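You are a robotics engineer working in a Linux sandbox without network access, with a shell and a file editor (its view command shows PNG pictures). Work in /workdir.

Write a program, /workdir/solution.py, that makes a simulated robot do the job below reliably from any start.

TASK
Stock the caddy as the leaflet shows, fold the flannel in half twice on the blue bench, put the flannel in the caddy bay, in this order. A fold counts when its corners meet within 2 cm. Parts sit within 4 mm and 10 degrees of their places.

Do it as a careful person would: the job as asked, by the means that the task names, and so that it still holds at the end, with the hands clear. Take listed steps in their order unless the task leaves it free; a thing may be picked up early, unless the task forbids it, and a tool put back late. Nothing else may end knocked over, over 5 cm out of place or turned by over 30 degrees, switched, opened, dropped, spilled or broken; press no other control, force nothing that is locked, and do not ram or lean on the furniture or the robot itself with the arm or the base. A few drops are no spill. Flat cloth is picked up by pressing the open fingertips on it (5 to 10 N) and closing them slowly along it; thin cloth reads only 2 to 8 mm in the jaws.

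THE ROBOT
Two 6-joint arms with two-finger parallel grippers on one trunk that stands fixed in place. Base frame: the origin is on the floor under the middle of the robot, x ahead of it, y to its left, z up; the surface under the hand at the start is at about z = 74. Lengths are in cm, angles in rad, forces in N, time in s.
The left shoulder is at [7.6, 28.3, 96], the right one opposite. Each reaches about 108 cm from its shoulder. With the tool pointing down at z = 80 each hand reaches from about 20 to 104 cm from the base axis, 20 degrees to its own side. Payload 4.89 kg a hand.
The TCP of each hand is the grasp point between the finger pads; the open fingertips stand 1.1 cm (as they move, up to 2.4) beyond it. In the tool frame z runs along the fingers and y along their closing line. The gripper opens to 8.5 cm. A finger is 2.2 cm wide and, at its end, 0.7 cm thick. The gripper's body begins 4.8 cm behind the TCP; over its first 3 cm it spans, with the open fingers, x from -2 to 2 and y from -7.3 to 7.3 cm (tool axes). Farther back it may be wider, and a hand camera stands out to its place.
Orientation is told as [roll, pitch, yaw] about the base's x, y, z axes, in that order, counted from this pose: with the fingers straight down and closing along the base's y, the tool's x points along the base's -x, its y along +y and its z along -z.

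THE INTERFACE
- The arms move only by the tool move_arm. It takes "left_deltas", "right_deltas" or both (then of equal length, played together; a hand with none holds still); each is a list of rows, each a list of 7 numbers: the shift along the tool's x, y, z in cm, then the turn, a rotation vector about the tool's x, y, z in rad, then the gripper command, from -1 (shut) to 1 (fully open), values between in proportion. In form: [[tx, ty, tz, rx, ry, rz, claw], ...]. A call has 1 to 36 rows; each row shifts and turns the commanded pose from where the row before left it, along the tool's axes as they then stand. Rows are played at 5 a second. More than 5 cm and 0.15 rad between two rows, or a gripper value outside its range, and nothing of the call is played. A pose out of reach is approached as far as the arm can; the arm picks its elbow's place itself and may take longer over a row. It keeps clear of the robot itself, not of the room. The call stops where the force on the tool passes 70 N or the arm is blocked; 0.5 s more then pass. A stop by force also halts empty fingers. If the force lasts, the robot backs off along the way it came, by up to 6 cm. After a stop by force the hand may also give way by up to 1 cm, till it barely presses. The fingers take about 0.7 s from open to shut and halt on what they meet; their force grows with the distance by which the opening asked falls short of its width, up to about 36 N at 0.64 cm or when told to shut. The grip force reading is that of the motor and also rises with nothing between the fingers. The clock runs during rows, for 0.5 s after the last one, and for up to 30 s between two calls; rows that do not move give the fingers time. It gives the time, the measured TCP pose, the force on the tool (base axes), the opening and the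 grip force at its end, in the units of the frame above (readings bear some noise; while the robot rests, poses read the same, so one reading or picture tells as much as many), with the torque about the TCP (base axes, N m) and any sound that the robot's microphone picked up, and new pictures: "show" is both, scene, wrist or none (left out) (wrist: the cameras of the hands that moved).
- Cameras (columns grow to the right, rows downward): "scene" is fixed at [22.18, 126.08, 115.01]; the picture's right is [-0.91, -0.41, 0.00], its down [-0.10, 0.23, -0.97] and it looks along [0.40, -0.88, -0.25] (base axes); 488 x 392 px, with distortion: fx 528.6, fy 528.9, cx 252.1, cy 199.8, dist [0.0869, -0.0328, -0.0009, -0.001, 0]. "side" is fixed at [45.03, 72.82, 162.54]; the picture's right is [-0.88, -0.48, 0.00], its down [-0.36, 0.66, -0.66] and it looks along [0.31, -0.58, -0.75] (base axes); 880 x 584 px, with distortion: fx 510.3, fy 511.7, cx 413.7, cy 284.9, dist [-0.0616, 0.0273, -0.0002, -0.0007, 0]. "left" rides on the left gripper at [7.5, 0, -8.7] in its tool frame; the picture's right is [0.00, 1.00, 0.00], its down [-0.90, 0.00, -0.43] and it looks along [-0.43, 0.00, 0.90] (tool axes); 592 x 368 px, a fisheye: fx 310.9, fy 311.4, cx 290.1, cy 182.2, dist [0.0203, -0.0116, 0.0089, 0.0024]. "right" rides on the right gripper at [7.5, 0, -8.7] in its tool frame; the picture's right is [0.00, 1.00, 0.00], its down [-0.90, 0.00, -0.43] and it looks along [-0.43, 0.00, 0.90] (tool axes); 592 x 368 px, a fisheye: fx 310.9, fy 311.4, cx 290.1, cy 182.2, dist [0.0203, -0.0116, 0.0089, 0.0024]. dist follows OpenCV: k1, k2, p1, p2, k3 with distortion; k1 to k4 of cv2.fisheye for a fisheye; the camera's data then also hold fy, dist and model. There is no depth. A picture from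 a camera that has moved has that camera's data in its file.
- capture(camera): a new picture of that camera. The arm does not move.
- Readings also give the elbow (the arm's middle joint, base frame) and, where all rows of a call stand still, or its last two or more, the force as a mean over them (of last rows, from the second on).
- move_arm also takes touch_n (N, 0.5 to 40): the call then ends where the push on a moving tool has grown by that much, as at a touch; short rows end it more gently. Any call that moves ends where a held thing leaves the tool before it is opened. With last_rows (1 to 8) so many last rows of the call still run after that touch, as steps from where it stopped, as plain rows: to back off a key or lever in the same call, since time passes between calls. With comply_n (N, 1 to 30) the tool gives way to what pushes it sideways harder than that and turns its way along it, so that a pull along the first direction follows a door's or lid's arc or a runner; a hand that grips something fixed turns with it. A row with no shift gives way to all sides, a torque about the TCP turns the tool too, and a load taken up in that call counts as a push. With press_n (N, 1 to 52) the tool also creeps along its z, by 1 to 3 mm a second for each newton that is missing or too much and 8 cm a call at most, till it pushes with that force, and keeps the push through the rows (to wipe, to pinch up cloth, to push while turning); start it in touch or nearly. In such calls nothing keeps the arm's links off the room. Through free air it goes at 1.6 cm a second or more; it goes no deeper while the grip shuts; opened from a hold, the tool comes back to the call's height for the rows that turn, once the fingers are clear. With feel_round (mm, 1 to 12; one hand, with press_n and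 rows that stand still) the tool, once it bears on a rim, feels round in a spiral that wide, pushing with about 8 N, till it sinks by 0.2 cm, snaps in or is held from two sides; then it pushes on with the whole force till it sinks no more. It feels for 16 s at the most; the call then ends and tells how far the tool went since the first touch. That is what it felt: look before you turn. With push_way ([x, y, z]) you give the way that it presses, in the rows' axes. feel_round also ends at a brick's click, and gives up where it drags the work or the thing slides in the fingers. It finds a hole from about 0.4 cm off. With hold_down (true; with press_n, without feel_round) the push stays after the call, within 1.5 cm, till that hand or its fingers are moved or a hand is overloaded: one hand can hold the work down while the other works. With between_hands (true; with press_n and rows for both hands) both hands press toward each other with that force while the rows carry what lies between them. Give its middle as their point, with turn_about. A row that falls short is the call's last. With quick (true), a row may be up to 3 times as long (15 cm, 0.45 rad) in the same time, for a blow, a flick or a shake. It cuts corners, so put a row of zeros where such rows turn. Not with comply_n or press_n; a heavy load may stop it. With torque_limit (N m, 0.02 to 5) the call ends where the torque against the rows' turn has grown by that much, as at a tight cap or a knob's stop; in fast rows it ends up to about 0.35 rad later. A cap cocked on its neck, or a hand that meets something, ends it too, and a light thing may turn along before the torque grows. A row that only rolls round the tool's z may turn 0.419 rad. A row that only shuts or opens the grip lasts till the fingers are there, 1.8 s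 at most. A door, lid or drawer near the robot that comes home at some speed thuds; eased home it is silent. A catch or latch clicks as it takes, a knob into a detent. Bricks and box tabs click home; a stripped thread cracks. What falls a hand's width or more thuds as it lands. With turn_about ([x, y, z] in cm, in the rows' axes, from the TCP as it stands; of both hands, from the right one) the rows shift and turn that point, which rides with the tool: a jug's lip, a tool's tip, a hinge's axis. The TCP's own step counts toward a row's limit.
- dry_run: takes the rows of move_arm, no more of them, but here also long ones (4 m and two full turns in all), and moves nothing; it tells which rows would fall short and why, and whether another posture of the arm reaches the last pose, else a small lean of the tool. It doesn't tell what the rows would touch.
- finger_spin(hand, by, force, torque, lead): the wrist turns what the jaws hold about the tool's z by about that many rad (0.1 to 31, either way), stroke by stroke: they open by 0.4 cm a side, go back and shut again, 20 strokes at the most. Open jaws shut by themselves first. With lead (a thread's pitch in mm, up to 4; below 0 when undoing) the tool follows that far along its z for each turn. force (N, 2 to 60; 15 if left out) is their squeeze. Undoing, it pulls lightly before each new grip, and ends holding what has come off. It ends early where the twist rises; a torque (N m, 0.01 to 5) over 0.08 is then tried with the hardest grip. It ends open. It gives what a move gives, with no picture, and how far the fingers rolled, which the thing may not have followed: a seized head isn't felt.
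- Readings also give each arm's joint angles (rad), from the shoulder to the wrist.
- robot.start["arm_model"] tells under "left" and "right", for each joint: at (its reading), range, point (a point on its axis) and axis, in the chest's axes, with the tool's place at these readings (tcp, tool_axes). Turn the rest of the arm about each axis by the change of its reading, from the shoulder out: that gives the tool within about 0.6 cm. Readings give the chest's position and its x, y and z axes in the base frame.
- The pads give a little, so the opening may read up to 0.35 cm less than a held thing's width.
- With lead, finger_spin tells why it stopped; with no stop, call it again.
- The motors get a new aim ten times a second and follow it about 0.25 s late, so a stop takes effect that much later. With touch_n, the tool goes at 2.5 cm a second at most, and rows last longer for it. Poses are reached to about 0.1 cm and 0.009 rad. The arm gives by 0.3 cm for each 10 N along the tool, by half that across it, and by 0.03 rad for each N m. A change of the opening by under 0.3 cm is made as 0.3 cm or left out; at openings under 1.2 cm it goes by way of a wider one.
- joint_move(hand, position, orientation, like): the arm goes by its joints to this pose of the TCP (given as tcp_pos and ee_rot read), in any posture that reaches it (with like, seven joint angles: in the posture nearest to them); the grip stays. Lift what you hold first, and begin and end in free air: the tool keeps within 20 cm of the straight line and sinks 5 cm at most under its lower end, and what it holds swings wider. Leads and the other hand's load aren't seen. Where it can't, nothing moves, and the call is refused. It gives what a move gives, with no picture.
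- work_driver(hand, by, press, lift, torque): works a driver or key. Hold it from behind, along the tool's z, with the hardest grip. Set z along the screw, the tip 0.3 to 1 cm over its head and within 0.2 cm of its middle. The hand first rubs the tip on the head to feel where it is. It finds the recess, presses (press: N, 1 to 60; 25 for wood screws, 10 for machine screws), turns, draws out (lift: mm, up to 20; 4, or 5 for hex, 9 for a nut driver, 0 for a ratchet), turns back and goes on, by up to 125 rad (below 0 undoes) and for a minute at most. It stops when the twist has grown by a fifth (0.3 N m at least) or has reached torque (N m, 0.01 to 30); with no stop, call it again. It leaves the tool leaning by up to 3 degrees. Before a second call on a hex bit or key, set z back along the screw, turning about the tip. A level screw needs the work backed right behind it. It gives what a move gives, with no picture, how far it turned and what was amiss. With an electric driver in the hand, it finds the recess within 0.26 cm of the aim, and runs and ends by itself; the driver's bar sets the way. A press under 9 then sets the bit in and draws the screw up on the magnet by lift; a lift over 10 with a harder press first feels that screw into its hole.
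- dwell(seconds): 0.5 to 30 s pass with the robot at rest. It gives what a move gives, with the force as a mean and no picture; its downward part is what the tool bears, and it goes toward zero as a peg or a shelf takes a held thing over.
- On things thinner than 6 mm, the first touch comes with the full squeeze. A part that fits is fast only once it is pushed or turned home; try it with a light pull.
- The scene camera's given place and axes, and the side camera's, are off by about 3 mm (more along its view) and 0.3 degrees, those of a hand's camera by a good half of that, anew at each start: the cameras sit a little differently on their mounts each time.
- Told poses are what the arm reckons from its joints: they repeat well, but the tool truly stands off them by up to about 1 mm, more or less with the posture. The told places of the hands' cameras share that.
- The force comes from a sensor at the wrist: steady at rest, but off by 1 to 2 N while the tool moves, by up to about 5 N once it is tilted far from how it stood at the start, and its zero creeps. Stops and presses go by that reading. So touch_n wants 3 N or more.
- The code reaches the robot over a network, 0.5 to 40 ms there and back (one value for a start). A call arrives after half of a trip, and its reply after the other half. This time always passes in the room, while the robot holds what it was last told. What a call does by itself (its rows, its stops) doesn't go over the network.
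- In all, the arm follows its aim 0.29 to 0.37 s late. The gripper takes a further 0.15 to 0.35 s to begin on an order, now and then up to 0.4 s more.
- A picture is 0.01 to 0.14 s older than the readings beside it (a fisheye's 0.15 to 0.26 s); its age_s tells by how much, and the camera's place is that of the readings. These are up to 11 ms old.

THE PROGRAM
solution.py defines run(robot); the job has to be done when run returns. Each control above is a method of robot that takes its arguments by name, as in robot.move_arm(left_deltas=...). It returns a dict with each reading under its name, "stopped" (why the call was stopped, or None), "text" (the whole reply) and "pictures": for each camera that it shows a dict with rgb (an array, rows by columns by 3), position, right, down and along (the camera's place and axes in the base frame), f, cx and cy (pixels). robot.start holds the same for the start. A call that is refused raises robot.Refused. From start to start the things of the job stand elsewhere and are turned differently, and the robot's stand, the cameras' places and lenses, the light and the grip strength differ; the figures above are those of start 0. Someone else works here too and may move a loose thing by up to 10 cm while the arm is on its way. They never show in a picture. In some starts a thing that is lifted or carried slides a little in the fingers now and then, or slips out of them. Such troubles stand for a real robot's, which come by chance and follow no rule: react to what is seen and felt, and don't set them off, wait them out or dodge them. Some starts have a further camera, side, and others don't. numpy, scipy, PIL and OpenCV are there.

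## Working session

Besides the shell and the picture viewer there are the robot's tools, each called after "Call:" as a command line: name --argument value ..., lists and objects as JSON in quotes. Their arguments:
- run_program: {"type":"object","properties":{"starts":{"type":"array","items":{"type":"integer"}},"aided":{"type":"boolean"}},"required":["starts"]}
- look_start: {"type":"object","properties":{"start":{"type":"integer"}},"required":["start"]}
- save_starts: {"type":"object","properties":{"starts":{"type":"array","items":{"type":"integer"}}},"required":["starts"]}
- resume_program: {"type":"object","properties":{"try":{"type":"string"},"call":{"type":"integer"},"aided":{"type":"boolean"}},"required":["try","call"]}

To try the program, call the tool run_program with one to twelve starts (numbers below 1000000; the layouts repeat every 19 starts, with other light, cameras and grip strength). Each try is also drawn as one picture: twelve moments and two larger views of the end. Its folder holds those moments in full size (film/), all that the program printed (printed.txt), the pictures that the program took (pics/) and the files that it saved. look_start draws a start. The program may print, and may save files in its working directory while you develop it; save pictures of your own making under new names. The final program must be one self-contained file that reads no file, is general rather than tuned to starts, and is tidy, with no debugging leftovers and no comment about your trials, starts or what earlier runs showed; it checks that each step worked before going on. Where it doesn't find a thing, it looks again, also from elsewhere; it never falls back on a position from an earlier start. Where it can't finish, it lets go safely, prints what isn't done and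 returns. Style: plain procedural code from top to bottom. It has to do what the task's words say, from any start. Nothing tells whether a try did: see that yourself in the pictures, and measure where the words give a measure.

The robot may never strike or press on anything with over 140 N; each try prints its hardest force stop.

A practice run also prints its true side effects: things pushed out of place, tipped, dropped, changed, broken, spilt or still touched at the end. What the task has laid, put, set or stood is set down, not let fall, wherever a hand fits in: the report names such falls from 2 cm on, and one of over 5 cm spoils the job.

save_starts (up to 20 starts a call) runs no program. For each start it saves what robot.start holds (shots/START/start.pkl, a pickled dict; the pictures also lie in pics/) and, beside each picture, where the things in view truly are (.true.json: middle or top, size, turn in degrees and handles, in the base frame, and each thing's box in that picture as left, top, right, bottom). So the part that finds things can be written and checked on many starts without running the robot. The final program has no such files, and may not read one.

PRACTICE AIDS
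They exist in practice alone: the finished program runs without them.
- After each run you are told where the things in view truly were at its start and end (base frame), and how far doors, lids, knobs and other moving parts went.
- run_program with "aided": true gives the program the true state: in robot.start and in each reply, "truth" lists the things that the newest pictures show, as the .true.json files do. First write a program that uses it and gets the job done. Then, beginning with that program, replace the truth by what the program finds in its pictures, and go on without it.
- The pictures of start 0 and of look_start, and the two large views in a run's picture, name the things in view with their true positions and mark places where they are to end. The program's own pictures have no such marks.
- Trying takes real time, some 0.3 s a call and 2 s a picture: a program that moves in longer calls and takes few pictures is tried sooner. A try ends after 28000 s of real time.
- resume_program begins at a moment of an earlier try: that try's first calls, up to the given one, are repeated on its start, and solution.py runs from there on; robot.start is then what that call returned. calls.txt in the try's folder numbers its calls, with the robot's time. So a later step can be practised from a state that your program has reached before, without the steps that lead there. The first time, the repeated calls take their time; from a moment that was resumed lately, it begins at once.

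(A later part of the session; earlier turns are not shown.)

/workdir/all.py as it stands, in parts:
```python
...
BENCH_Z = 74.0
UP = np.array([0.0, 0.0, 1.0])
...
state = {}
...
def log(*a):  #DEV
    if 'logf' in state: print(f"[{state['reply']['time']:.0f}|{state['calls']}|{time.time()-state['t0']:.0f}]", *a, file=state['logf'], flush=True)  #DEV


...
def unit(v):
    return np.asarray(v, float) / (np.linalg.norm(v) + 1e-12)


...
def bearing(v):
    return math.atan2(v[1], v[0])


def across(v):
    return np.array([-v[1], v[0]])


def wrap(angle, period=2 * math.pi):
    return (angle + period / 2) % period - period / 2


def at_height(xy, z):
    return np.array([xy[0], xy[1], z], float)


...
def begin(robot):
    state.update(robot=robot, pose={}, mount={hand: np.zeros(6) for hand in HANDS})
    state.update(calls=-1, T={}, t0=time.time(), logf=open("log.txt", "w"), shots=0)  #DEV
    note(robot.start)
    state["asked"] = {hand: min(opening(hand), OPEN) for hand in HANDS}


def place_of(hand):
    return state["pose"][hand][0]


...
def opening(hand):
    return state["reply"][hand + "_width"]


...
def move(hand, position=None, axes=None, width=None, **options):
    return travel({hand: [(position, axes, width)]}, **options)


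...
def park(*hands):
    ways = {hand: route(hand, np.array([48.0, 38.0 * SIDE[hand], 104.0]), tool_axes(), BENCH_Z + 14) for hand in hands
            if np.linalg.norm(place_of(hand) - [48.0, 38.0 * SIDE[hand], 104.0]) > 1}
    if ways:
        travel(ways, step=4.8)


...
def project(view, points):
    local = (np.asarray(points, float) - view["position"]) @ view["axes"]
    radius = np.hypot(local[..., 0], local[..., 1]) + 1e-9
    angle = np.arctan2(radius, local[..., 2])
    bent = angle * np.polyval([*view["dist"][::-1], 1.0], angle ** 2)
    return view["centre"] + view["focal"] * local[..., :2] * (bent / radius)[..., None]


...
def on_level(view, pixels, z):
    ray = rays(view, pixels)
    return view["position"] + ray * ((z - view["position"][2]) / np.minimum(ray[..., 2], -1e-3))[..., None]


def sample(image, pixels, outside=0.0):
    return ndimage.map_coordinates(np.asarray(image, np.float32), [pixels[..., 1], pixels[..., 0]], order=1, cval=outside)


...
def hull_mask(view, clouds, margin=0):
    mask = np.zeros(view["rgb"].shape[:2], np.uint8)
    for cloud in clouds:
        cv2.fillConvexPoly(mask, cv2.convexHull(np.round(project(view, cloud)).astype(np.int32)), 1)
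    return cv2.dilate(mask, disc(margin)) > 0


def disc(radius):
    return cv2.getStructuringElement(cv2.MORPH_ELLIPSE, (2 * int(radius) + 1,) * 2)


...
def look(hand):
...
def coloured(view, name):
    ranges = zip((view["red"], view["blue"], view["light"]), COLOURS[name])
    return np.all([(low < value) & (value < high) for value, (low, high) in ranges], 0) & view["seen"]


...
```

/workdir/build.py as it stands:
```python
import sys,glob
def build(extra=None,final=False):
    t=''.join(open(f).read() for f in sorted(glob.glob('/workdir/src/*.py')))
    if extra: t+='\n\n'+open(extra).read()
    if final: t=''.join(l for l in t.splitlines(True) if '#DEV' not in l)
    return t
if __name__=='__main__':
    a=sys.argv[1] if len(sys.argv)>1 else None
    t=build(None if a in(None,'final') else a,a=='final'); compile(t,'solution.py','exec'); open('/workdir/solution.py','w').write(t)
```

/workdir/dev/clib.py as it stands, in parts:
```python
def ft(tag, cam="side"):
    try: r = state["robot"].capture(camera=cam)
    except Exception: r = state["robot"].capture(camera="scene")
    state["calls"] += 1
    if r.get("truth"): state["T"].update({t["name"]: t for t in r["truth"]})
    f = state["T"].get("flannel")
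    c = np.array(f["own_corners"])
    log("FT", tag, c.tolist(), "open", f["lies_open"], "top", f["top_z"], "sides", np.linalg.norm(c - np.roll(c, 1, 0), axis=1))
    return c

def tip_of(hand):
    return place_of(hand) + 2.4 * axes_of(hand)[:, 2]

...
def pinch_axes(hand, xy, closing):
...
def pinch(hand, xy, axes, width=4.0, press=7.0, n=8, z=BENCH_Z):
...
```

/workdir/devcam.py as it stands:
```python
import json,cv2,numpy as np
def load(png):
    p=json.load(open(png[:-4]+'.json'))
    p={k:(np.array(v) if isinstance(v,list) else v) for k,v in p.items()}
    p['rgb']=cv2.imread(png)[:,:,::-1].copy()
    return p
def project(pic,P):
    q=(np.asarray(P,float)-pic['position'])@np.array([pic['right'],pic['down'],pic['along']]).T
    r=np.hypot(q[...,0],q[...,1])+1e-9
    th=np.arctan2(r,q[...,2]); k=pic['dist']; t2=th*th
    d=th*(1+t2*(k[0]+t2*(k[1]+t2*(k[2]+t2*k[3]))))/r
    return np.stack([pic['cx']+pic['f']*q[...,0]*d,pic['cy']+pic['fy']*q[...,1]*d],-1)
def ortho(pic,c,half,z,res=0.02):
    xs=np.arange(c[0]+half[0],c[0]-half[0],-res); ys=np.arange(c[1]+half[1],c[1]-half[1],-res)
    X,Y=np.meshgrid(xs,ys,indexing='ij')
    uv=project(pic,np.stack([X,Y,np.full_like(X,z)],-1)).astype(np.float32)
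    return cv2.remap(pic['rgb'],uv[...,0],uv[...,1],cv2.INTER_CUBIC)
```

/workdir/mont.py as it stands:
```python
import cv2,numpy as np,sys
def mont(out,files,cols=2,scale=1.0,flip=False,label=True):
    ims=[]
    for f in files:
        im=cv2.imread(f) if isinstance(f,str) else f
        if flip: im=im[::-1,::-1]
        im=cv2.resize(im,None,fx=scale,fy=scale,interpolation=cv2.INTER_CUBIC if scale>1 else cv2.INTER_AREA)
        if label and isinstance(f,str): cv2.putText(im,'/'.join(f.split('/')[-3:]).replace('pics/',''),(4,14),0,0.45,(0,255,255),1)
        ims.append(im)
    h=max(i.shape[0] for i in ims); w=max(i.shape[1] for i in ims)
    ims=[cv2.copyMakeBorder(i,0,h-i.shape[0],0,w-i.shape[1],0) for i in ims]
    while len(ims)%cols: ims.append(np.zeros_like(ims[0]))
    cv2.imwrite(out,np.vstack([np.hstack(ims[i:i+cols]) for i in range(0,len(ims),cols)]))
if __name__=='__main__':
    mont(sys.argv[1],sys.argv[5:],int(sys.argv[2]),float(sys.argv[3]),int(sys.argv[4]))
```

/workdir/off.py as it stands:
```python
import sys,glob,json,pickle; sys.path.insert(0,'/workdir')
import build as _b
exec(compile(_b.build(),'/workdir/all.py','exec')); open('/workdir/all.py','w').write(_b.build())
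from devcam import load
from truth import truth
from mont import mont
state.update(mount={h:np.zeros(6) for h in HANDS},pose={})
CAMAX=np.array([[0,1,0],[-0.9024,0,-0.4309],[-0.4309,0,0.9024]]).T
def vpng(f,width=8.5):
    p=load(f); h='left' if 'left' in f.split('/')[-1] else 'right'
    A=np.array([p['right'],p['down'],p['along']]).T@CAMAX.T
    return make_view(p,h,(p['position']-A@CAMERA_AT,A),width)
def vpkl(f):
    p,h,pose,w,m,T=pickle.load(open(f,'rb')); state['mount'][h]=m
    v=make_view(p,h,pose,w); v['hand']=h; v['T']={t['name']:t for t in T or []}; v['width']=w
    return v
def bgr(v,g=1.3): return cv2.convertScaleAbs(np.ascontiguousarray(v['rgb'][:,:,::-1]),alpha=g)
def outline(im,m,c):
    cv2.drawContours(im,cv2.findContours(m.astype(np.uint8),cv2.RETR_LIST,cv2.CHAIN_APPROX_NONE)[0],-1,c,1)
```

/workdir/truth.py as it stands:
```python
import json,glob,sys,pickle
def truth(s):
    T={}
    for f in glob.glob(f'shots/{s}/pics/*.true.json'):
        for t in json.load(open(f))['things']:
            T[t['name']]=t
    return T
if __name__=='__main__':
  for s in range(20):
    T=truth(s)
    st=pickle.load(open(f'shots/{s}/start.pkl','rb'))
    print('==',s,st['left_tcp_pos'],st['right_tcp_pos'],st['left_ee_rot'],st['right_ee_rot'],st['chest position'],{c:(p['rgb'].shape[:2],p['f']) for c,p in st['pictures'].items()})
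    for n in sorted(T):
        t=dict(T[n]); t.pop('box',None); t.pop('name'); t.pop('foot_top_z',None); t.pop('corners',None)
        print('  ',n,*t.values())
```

View /workdir/v/a.png

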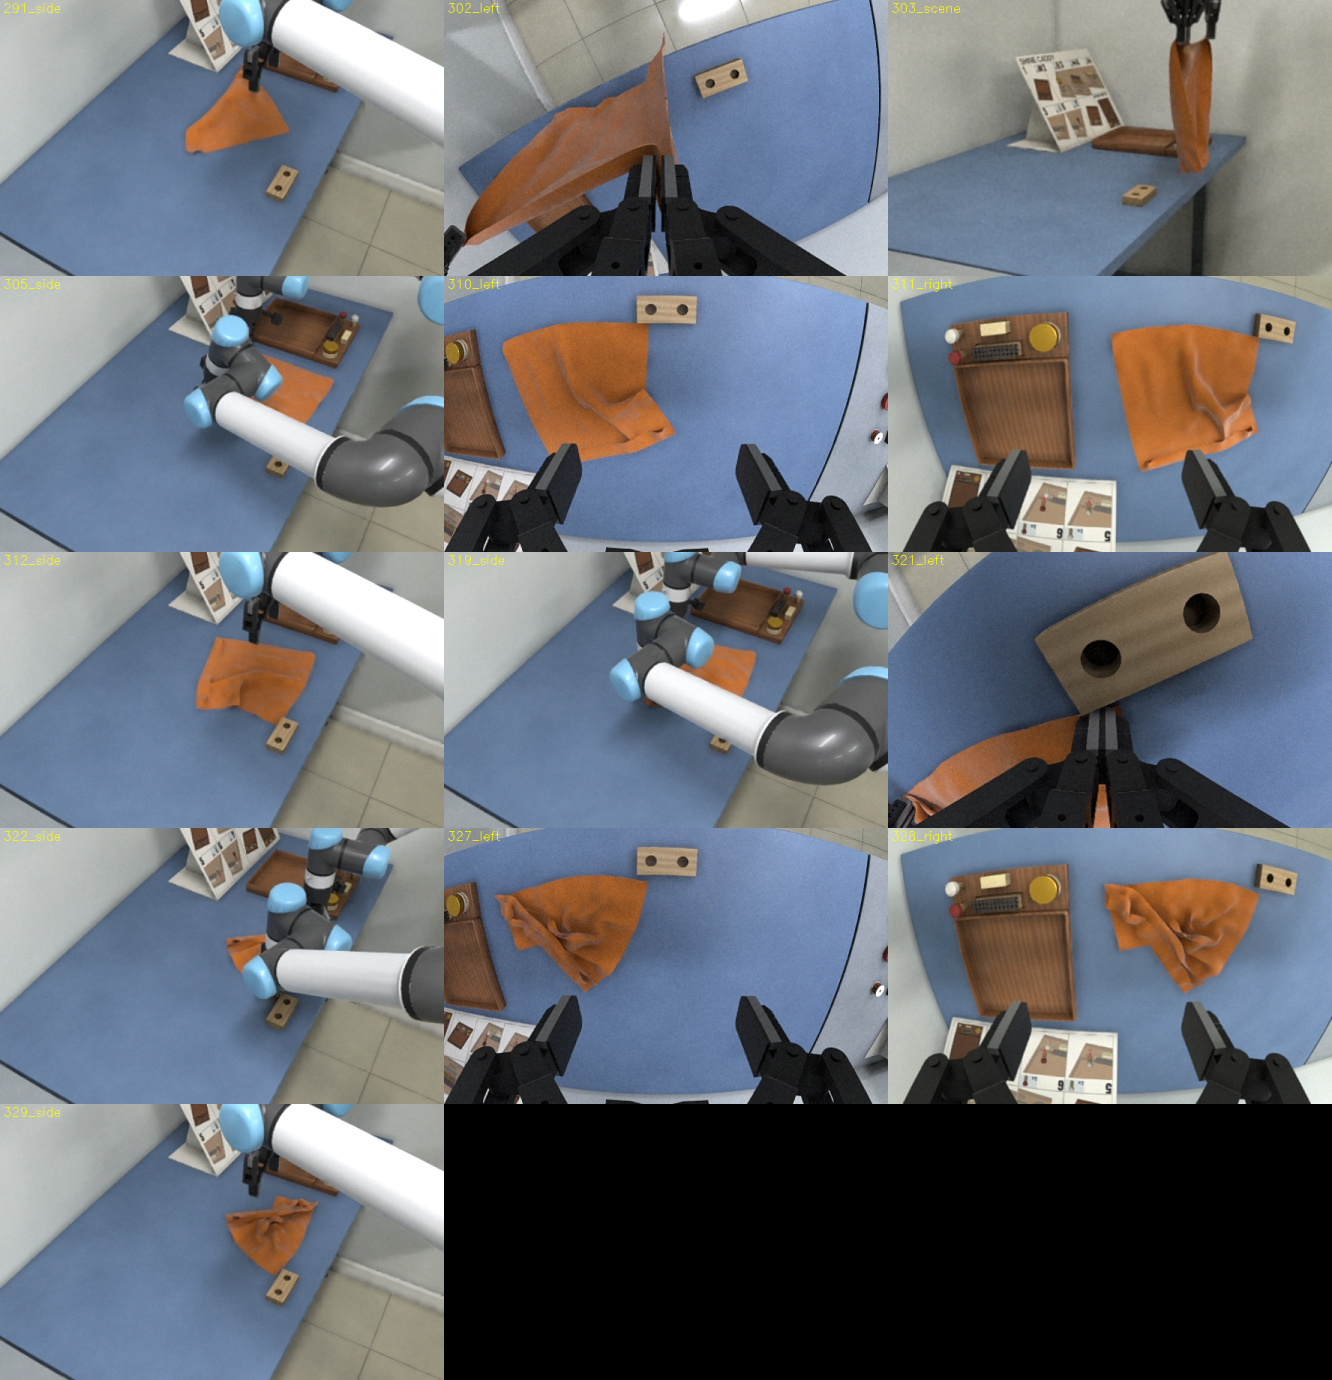

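```bash
cd /workdir; d=runs/009_start0; sed -n '/FT low/,/FT laid/p' $d/log.txt | cut -c1-170; sed -n '/FT laid/,/FT pinched/p' $d/log.txt | cut -c1-170; ls $d/film; python3 - <<'E'
import cv2
from mont import mont
d='runs/009_start0/pics/'
a=cv2.imread(d+'310_left.png')[40:270,50:350]; b=cv2.imread(d+'311_right.png')[40:290,260:560]
c=cv2.imread('runs/008_start0/pics/286_left.png')[70:280,60:360]
mont('v/a.png',[cv2.convertScaleAbs(i,alpha=1.4) for i in (c,a,b)],3,1.7)
E
```

```text
[425|14|86] FT low [[67.7, 2.5, 74.1], [65.6, -26.2, 74.1], [94.9, -25.6, 74.7], [93.9, -3.2, 74.5]] open 0.84 top 76.7 sides [26.82 28.78 29.31 22.42]
[426|15|90]    mv left [93.06 -2.87 76.83] err [-0.02  0.02 -0.05] 0.009 ypl [-0.4   0.31 -0.16] F [-0.9, -0.5, -0.3] w 1.48 0.2   
[426|15|90]    mv right [ 93.85 -26.03  77.11] err [ 0.   -0.05 -0.04] 0.000 ypl [ 0.4  0.  -0. ] F [0.2, 0.2, 0.3] w 1.48 0.0   
[428|16|93]    mv left [93.05 -2.88 76.83] err [-0.01 -0.01  0.  ] 0.008 ypl [-0.4   0.32 -0.16] F [-0.9, -0.3, -1.2] w 2.97 0.1   
[428|16|93]    mv right [ 93.85 -26.03  77.11] err [0. 0. 0.] 0.000 ypl [ 0.4  0.  -0. ] F [0.4, 0.0, 0.3] w 2.97 0.1   
[429|17|97]    mv left [93.06 -2.79 86.72] err [ 0.09  0.03 -0.07] 0.005 ypl [-0.4   0.35 -0.18] F [-0.3, -0.6, -1.4] w 2.97 0.1   
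[429|17|97]    mv right [ 93.73 -26.06  87.05] err [-0.01 -0.   -0.06] 0.001 ypl [0.4  0.05 0.01] F [0.1, 0.1, -0.3] w 2.97 0.1   
[432|18|101]    mv left [ 74.19   6.27 105.38] err [-0.01 -0.03  0.08] 0.004 ypl [ 0. -0.  0.] F [-0.3, -0.3, -0.3] w 8.51 0.0   
[432|18|101]    mv right [ 74.29 -25.83 105.36] err [ 0.09 -0.13  0.06] 0.007 ypl [0.01 0.   0.01] F [0.0, 0.2, 0.1] w 8.51 0.0   
[432|19|102]    look left
[432|20|103]    look right
[432|21|104] FT laid [[69.5, 4.3, 74.1], [71.0, -24.7, 74.1], [97.1, -16.7, 74.2], [89.0, 6.8, 74.3]] open 0.79 top 77.8 sides [19.66 29.04 27.3  24.86]
[432|21|104] FT laid [[69.5, 4.3, 74.1], [71.0, -24.7, 74.1], [97.1, -16.7, 74.2], [89.0, 6.8, 74.3]] open 0.79 top 77.8 sides [19.66 29.04 27.3  24.86]
[435|22|107]    mv left [88.14  5.18 77.47] err [-0.04 -0.02 -0.03] 0.000 ypl [-0.47  0.    0.  ] F [0.0, -0.4, -0.3] w 4.03 0.1   
[435|22|107]    mv right [ 95.37 -16.13  77.48] err [-0.06 -0.15 -0.01] 0.005 ypl [1.03 0.05 0.08] F [0.3, -0.2, 0.4] w 4.0 0.1   
[437|23|110]    mv left [88.19  5.16 76.53] err [ 0.01 -0.04  1.23] 0.002 ypl [-0.47  0.    0.  ] F [-0.1, 0.0, 0.8] w 4.03 0.3 stopped in row 5 (left hand): the force on
[446|24|127]    mv left [88.3   5.26 76.64] err [0.11 0.1  0.11] 0.006 ypl [-0.47  0.01 -0.  ] F [0.0, 0.9, 6.3] w 0.0 0.6  {'press_n': 7.0} 
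[447|25|130]    mv right [ 95.43 -16.05  76.51] err [-0.   -0.07  1.22] 0.006 ypl [1.03 0.05 0.08] F [0.1, -0.4, 1.6] w 4.0 0.3 stopped in row 5 (right hand): the force o
[452|26|140]    mv right [ 95.52 -16.03  76.62] err [0.09 0.02 0.11] 0.008 ypl [1.03 0.06 0.08] F [1.7, -1.5, 7.8] w 0.11 36.0  {'press_n': 7.0} 
[452|27|141] FT pinched [[69.5, 4.3, 74.1], [72.0, -24.8, 74.1], [95.5, -16.4, 74.1], [87.3, 5.9, 74.2]] open 0.75 top 77.6 sides [17.87 29.21 24.96 23.76]
00_358s.png
01_358s.png
02_378s.png
03_378s.png
04_398s.png
05_398s.png
06_419s.png
07_419s.png
08_446s.png
09_446s.png
10_466s.png
11_466s.png
```

View /workdir/v/a.png

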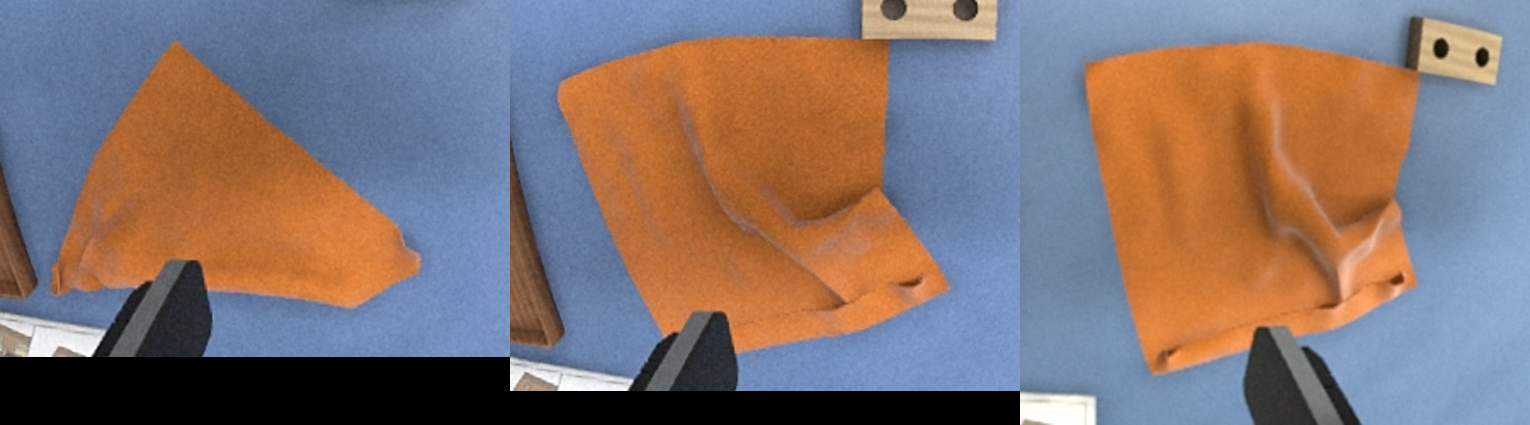

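```bash
cd /workdir; cat > dev/c3b.py <<'E'
def run(robot):
    begin(robot)
    park("left")
    for width, inside, press, n in ((2.4, 0.9, 6, 5), (3.0, 0.8, 6, 6), (4.0, 0.8, 6, 8), (2.0, 1.6, 6, 4), (3.0, 1.3, 6, 6)):
        c = ft("before")
        d = unit(unit(c[0] - c[1])[:2] + unit(c[2] - c[1])[:2])
        xy = c[1][:2] + inside * d
        axes = pinch_axes("right", xy, d)
        pinch("right", xy, axes, width, press, n)
        p = place_of("right")
        look("right")
        move("right", p + UP * 5 + at_height(d, 0) * 1.5, step=1.5, rest=2)
        look("right"); c = ft("up")
        log("REL", width, inside, "w", opening("right"), "corner-tip", c[1] - tip_of("right"))
        move("right", p + UP * 0.5, step=1.5, rest=1)
        move("right", width=3.0, rest=4)
        move("right", p + UP * 4, step=1.0, width=6.0, rest=2)
        look("right"); c = ft("after")
        log("REL after", c[1] - at_height(xy, BENCH_Z), "d", d)
E
cat dev/clib.py dev/c3b.py > dev/c2.py; python3 build.py dev/c2.py
```

```text
(no output)
```

Call:
resume_program --try "009_start0" --call 269 --aided true

```text
start 0: the program ran to its end; ended at 509 s after 66 calls; force stops 0; side effects: none; picture: runs/010_start0/film.png
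truly, at the start (base frame, cm): cream jar middle [77.6, 42.9, 76.3], turned -107.0 degrees; welt brush middle [89.7, 31.7, 75.9], turned -58.0 degrees; suede eraser middle [73.2, 13.4, 75.7], turned 69.0 degrees; white dauber middle [62.6, 19.9, 76.9], turned -127.0 degrees; red dauber middle [77.7, 27.4, 76.9], turned 180.0 degrees; flannel middle [91.1, 15.1, 75.8], its own corners [[97.4, 22.6, 74.4], [95.0, 13.3, 74.1], [95.9, 4.3, 76.1], [80.1, 21.1, 74.1]], 28% lying open; blue bench top [94.7, -9.7, 74.0], turned -90.0 degrees; caddy bay top [86.2, -43.2, 74.5], turned -90.0 degrees; dauber block middle [67.2, 7.3, 75.0], turned -90.0 degrees; shine caddy middle [82.4, -43.2, 75.5], turned -90.0 degrees
truly, at the end (base frame, cm): cream jar middle [70.9, -35.3, 76.8], turned -137.0 degrees; welt brush middle [72.9, -44.5, 76.4], turned -90.0 degrees; suede eraser middle [68.9, -44.3, 76.2], turned 90.0 degrees; white dauber middle [69.0, -51.7, 77.3], turned -142.0 degrees; red dauber middle [72.9, -51.7, 77.3], turned 156.0 degrees; flannel middle [81.9, -11.3, 74.5], its own corners [[67.5, 1.5, 74.1], [70.0, -25.3, 74.1], [94.4, -20.7, 74.2], [87.5, 3.6, 74.3]], 79% lying open; blue bench top [94.7, -9.7, 74.0], turned -90.0 degrees; caddy bay top [86.2, -43.2, 74.5], turned -90.0 degrees; shine caddy middle [82.4, -43.2, 75.5], turned -90.0 degrees; dauber block middle [67.2, 7.3, 75.0], turned -90.0 degrees; leaflet middle [111.4, -44.8, 87.3], turned -93.0 degrees
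```

```bash
cd /workdir; d=$(ls -d runs/* | tail -1); echo $d; grep "REL\|span\|press_n" $d/log.txt | cut -c1-200; python3 - <<'E'
import cv2,glob
from mont import mont
d=sorted(glob.glob('runs/*'))[-1]
fs=sorted(glob.glob(d+'/pics/*right.png'))
mont('v/a.png',[cv2.convertScaleAbs(cv2.imread(f)[130:330,150:430],alpha=1.6) for j in range(3) for f in fs[j::3]],5,1.0)
E
```

```text
runs/010_start0
[442|5|14]    mv right [ 71.61 -23.95  76.53] err [ 0.08  0.06 -0.02] 0.005 ypl [-0.61  0.    0.  ] F [0.7, 2.3, 6.2] w 0.17 35.8  {'press_n': 6} 
[444|9|22] REL 2.4 0.9 w 0.17 corner-tip [-0.05  0.   -0.09]
[449|14|31] REL after [-0.62 -0.54  0.1 ] d [0.57 0.82]
[456|18|43]    mv right [ 71.43 -23.8   76.55] err [0.05 0.05 0.05] 0.009 ypl [-0.63 -0.   -0.  ] F [0.7, 1.0, 6.4] w 0.2 35.7  {'press_n': 6} 
[458|22|50] REL 3.0 0.8 w 0.2 corner-tip [ 0.05 -0.1   0.14]
[464|27|59] REL after [-0.87 -1.25  0.1 ] d [0.59 0.81]
[472|31|71]    mv right [ 71.04 -24.43  76.53] err [0.03 0.04 0.19] 0.003 ypl [-0.63  0.    0.01] F [0.9, 1.1, 4.6] w 0.2 35.8  {'press_n': 6} 
[474|35|77] REL 4.0 0.8 w 0.2 corner-tip [-0.02 -0.08  0.54]
[479|40|87] REL after [-1.28 -1.44  0.1 ] d [0.59 0.8 ]
[486|44|99]    mv right [ 70.69 -24.66  76.55] err [-0.02 -0.01 -0.02] 0.007 ypl [-0.64  0.    0.  ] F [1.6, 0.7, 4.8] w 0.2 35.8  {'press_n': 6} 
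[488|48|107] REL 2.0 1.6 w 0.2 corner-tip [-0.42 -0.81 -1.4 ]
[494|53|117] REL after [-0.56 -0.78  0.1 ] d [0.6 0.8]
[501|57|128]    mv right [ 70.89 -24.39  76.58] err [-0.01 -0.02  0.04] 0.006 ypl [-0.64 -0.    0.  ] F [-1.0, -0.5, 5.4] w 0.25 36.1  {'press_n': 6} 
[503|61|135] REL 3.0 1.3 w 0.25 corner-tip [-0.12  0.18 -1.18]
[508|66|144] REL after [-0.87 -0.94  0.1 ] d [0.6 0.8]
```

View /workdir/v/a.png

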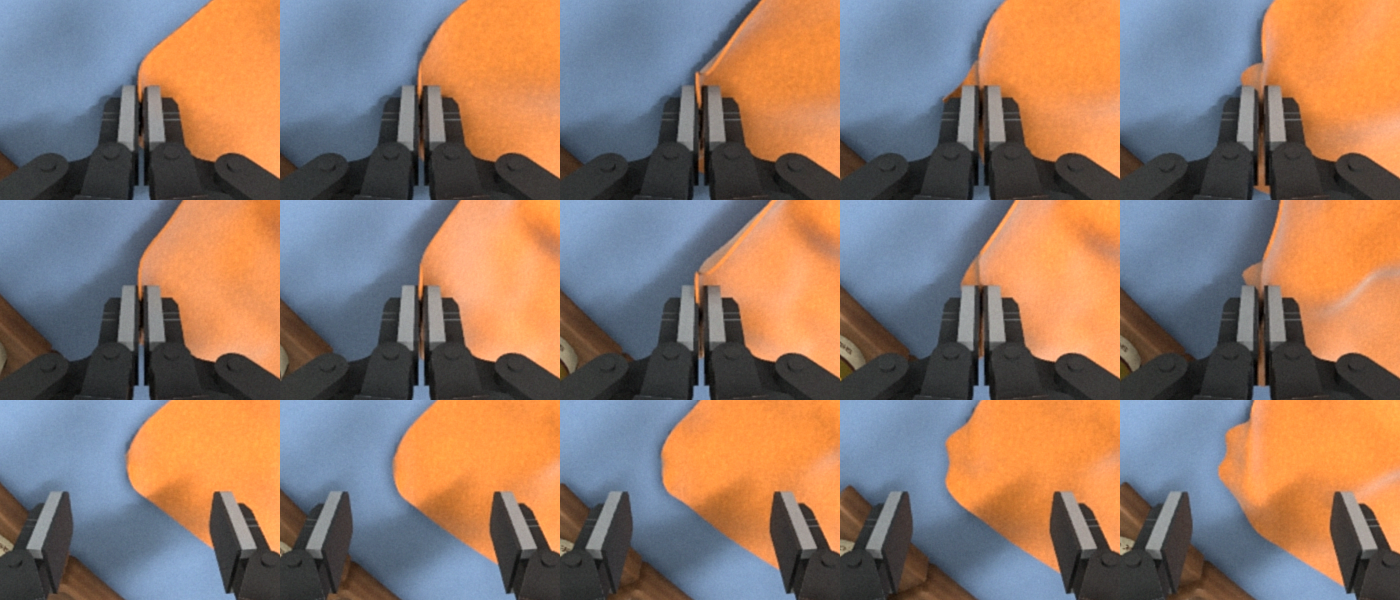

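```bash
cd /workdir
cat > src/e_flannel.py <<'E'


# ---------------------------------------------------------------- seeing the flannel

SHEET = 30.0
STRIDE = 0.1


def flannel_mask(view):
    """The flannel's pixels; its sheen is as pale as the wood, so known things are cut out by their places."""
    warm = view["colour"][..., 0] - view["colour"][..., 2]
    level = np.maximum(cv2.dilate(warm, disc(4)), 0.5 * np.exp(view["light"]))
    solid = ((warm > 0.45 * level) | (view["red"] - view["blue"] > 0.9)) & view["seen"]
    orange = cv2.morphologyEx(coloured(view, "flannel").astype(np.uint8), cv2.MORPH_OPEN, disc(1)) > 0
    solid &= orange | ~hull_mask(view, state["things"], 3)
    labels, count = ndimage.label(cv2.morphologyEx(solid.astype(np.uint8), cv2.MORPH_OPEN, disc(1)))
    votes = np.bincount(labels[orange], minlength=count + 1) * (np.arange(count + 1) > 0)
    return ndimage.binary_fill_holes(labels == votes.argmax()) if votes.max() > 150 else np.zeros_like(solid)


def flannel_outline(view, z=BENCH_Z + 0.1):
    """Evenly spaced points round the flannel, anticlockwise, and whether bare bench is seen beside each."""
    mask = flannel_mask(view)
    if not mask.any():
        return np.zeros((0, 2)), np.zeros(0, bool)
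    fine = cv2.resize(cv2.GaussianBlur(mask.astype(np.float32), (0, 0), 0.7), None, fx=3, fy=3, interpolation=cv2.INTER_LINEAR) > 0.5
    pixels = max(cv2.findContours(fine.astype(np.uint8), cv2.RETR_EXTERNAL, cv2.CHAIN_APPROX_NONE)[0], key=len)[:, 0] / 3 - 1 / 3
    pixels = ndimage.gaussian_filter1d(pixels, 2.0, axis=0, mode="wrap")
    shaded = (view["red"] - view["blue"] < 0.25) & view["seen"]
    inside = cv2.erode(view["seen"].astype(np.uint8), disc(3), borderValue=0)
    real = (sample(cv2.dilate(shaded.astype(np.uint8), disc(4)), pixels) > 0.5) & (sample(inside, pixels) > 0.5)
    points = on_level(view, pixels, z)[:, :2]
    if cv2.contourArea(points.astype(np.float32), True) < 0:
        points, real = points[::-1], real[::-1]
    run = np.r_[0, np.cumsum(np.linalg.norm(np.diff(points, axis=0), axis=1))]
    even = np.arange(0, min(run[-1], 400.0), STRIDE)
    return np.stack([np.interp(even, run, axis) for axis in points.T], 1), np.interp(even, run, real) > 0.99


def fit_line(points):
    """A point on the line, its direction from the first point to the last, and the scatter about it."""
    middle = points.mean(0)
    _, sizes, directions = np.linalg.svd(points - middle, full_matrices=False)
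    return middle, directions[0] * np.sign(directions[0] @ (points[-1] - points[0])), sizes[1] / math.sqrt(len(points))


def find_corners(points, real):
    """Places where the outline looks like a corner of the sheet, the likeliest first."""
    if len(points) < 200:
        return []
    back, ahead = np.roll(points, 20, 0) - points, np.roll(points, -20, 0) - points
    turn = wrap(np.arctan2(ahead[:, 1], ahead[:, 0]) - np.arctan2(-back[:, 1], -back[:, 0]))
    corners = []
    for index in np.nonzero((turn == ndimage.maximum_filter1d(turn, 31, mode="wrap")) & (turn > 0.75))[0]:
        arms = []
        for way in (1, -1):
            cells = (index + way * np.arange(8, 300)) % len(points)
            line, length = fit_line(points[cells[:20]]), 20
            for end in range(25, len(cells), 5):
                longer = fit_line(points[cells[:end]])
                if longer[2] > 0.06 + 0.0012 * end or abs((points[cells[end]] - longer[0]) @ across(longer[1])) > 0.25 + 0.003 * end or not real[cells[end]]:
                    break
                line, length = longer if end <= 70 else line, end
            arms.append((*line, 0.8 + length * STRIDE, real[cells[:20]].mean()))
        (first, out, rough, length, seen), (second, home, rough2, length2, seen2) = arms
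        angle = wrap(bearing(home) - bearing(out))
        if not 0.6 < angle < 2.3 or min(seen, seen2) < 0.7 or not real[index]:
            continue
        apex = first + out * np.linalg.solve(np.array([out, -home]).T, second - first)[0]
        near = points[(index + np.arange(-15, 16)) % len(points)]
        inward = unit(out + home)
        blunt = ((near - apex) @ inward).min()
        score = (0.1 * min(length, 8) + 0.1 * min(length2, 8) - 2.0 * abs(angle - math.pi / 2)
                 - 0.8 * max(blunt - 0.3, 0) - 3.0 * (rough + rough2))
        corners.append({"apex": apex, "tip": apex + max(blunt - 0.2, 0) * inward, "inward": inward, "arms": (out, home),
                        "lengths": (length, length2), "angle": angle, "blunt": blunt, "score": score})
    return sorted(corners, key=lambda corner: -corner["score"])
E
cat > t5.py <<'E'
from off import *
state['things']=[]
def draw(v,crop=True):
    pts,real=flannel_outline(v); cs=find_corners(pts,real)
    S=2; im=cv2.resize(bgr(v),None,fx=S,fy=S)
    P=lambda p,z=74.1: tuple(int(x) for x in (project(v,at_height(p,z))+.5)*S)
    for p,r in zip(pts[::3],real[::3]): cv2.circle(im,P(p),1,(0,255,0) if r else (0,0,255),-1)
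    T=v['T'].get('flannel')
    if T:
        for c in T['own_corners']: cv2.circle(im,P(c,c[2]),7,(255,255,255),1)
    for c in cs:
        for a,l in zip(c['arms'],c['lengths']): cv2.line(im,P(c['apex']),P(c['apex']+a*min(l,4)),(0,255,255),1)
        cv2.putText(im,f"{c['score']:.1f}",P(c['apex']-c['inward']*2.5),0,0.6,(255,255,255),2)
    if crop and len(pts):
        m=(project(v,np.c_[pts,np.full(len(pts),74)])*S); c=(m.min(0)+m.max(0))/2; r=max((m.max(0)-m.min(0)).max()/2+40,100)
        im=cv2.resize(cv2.getRectSubPix(im,(int(2*r),int(2*r)),tuple(c)),(380,380),interpolation=cv2.INTER_AREA)
    return im,cs
if __name__=='__main__':
    fs=['005_start0/v0062','005_start1/v0127','005_start5/v0028','005_start0/v0005','007_start0/v0010','007_start0/v0018','007_start0/v0027','008_start0/v0018','009_start0/v0019','009_start0/v0020','009_start0/v0036','006_start0/v0020']
    ims=[]
    for f in fs:
        try: v=vpkl('runs/'+f+'.pkl')
        except Exception as e: print(f,e); continue
        im,cs=draw(v); ims.append(im)
    mont('v/a.png',ims,4,1.0)
E
python3 t5.py
```

```text
(no output)
```

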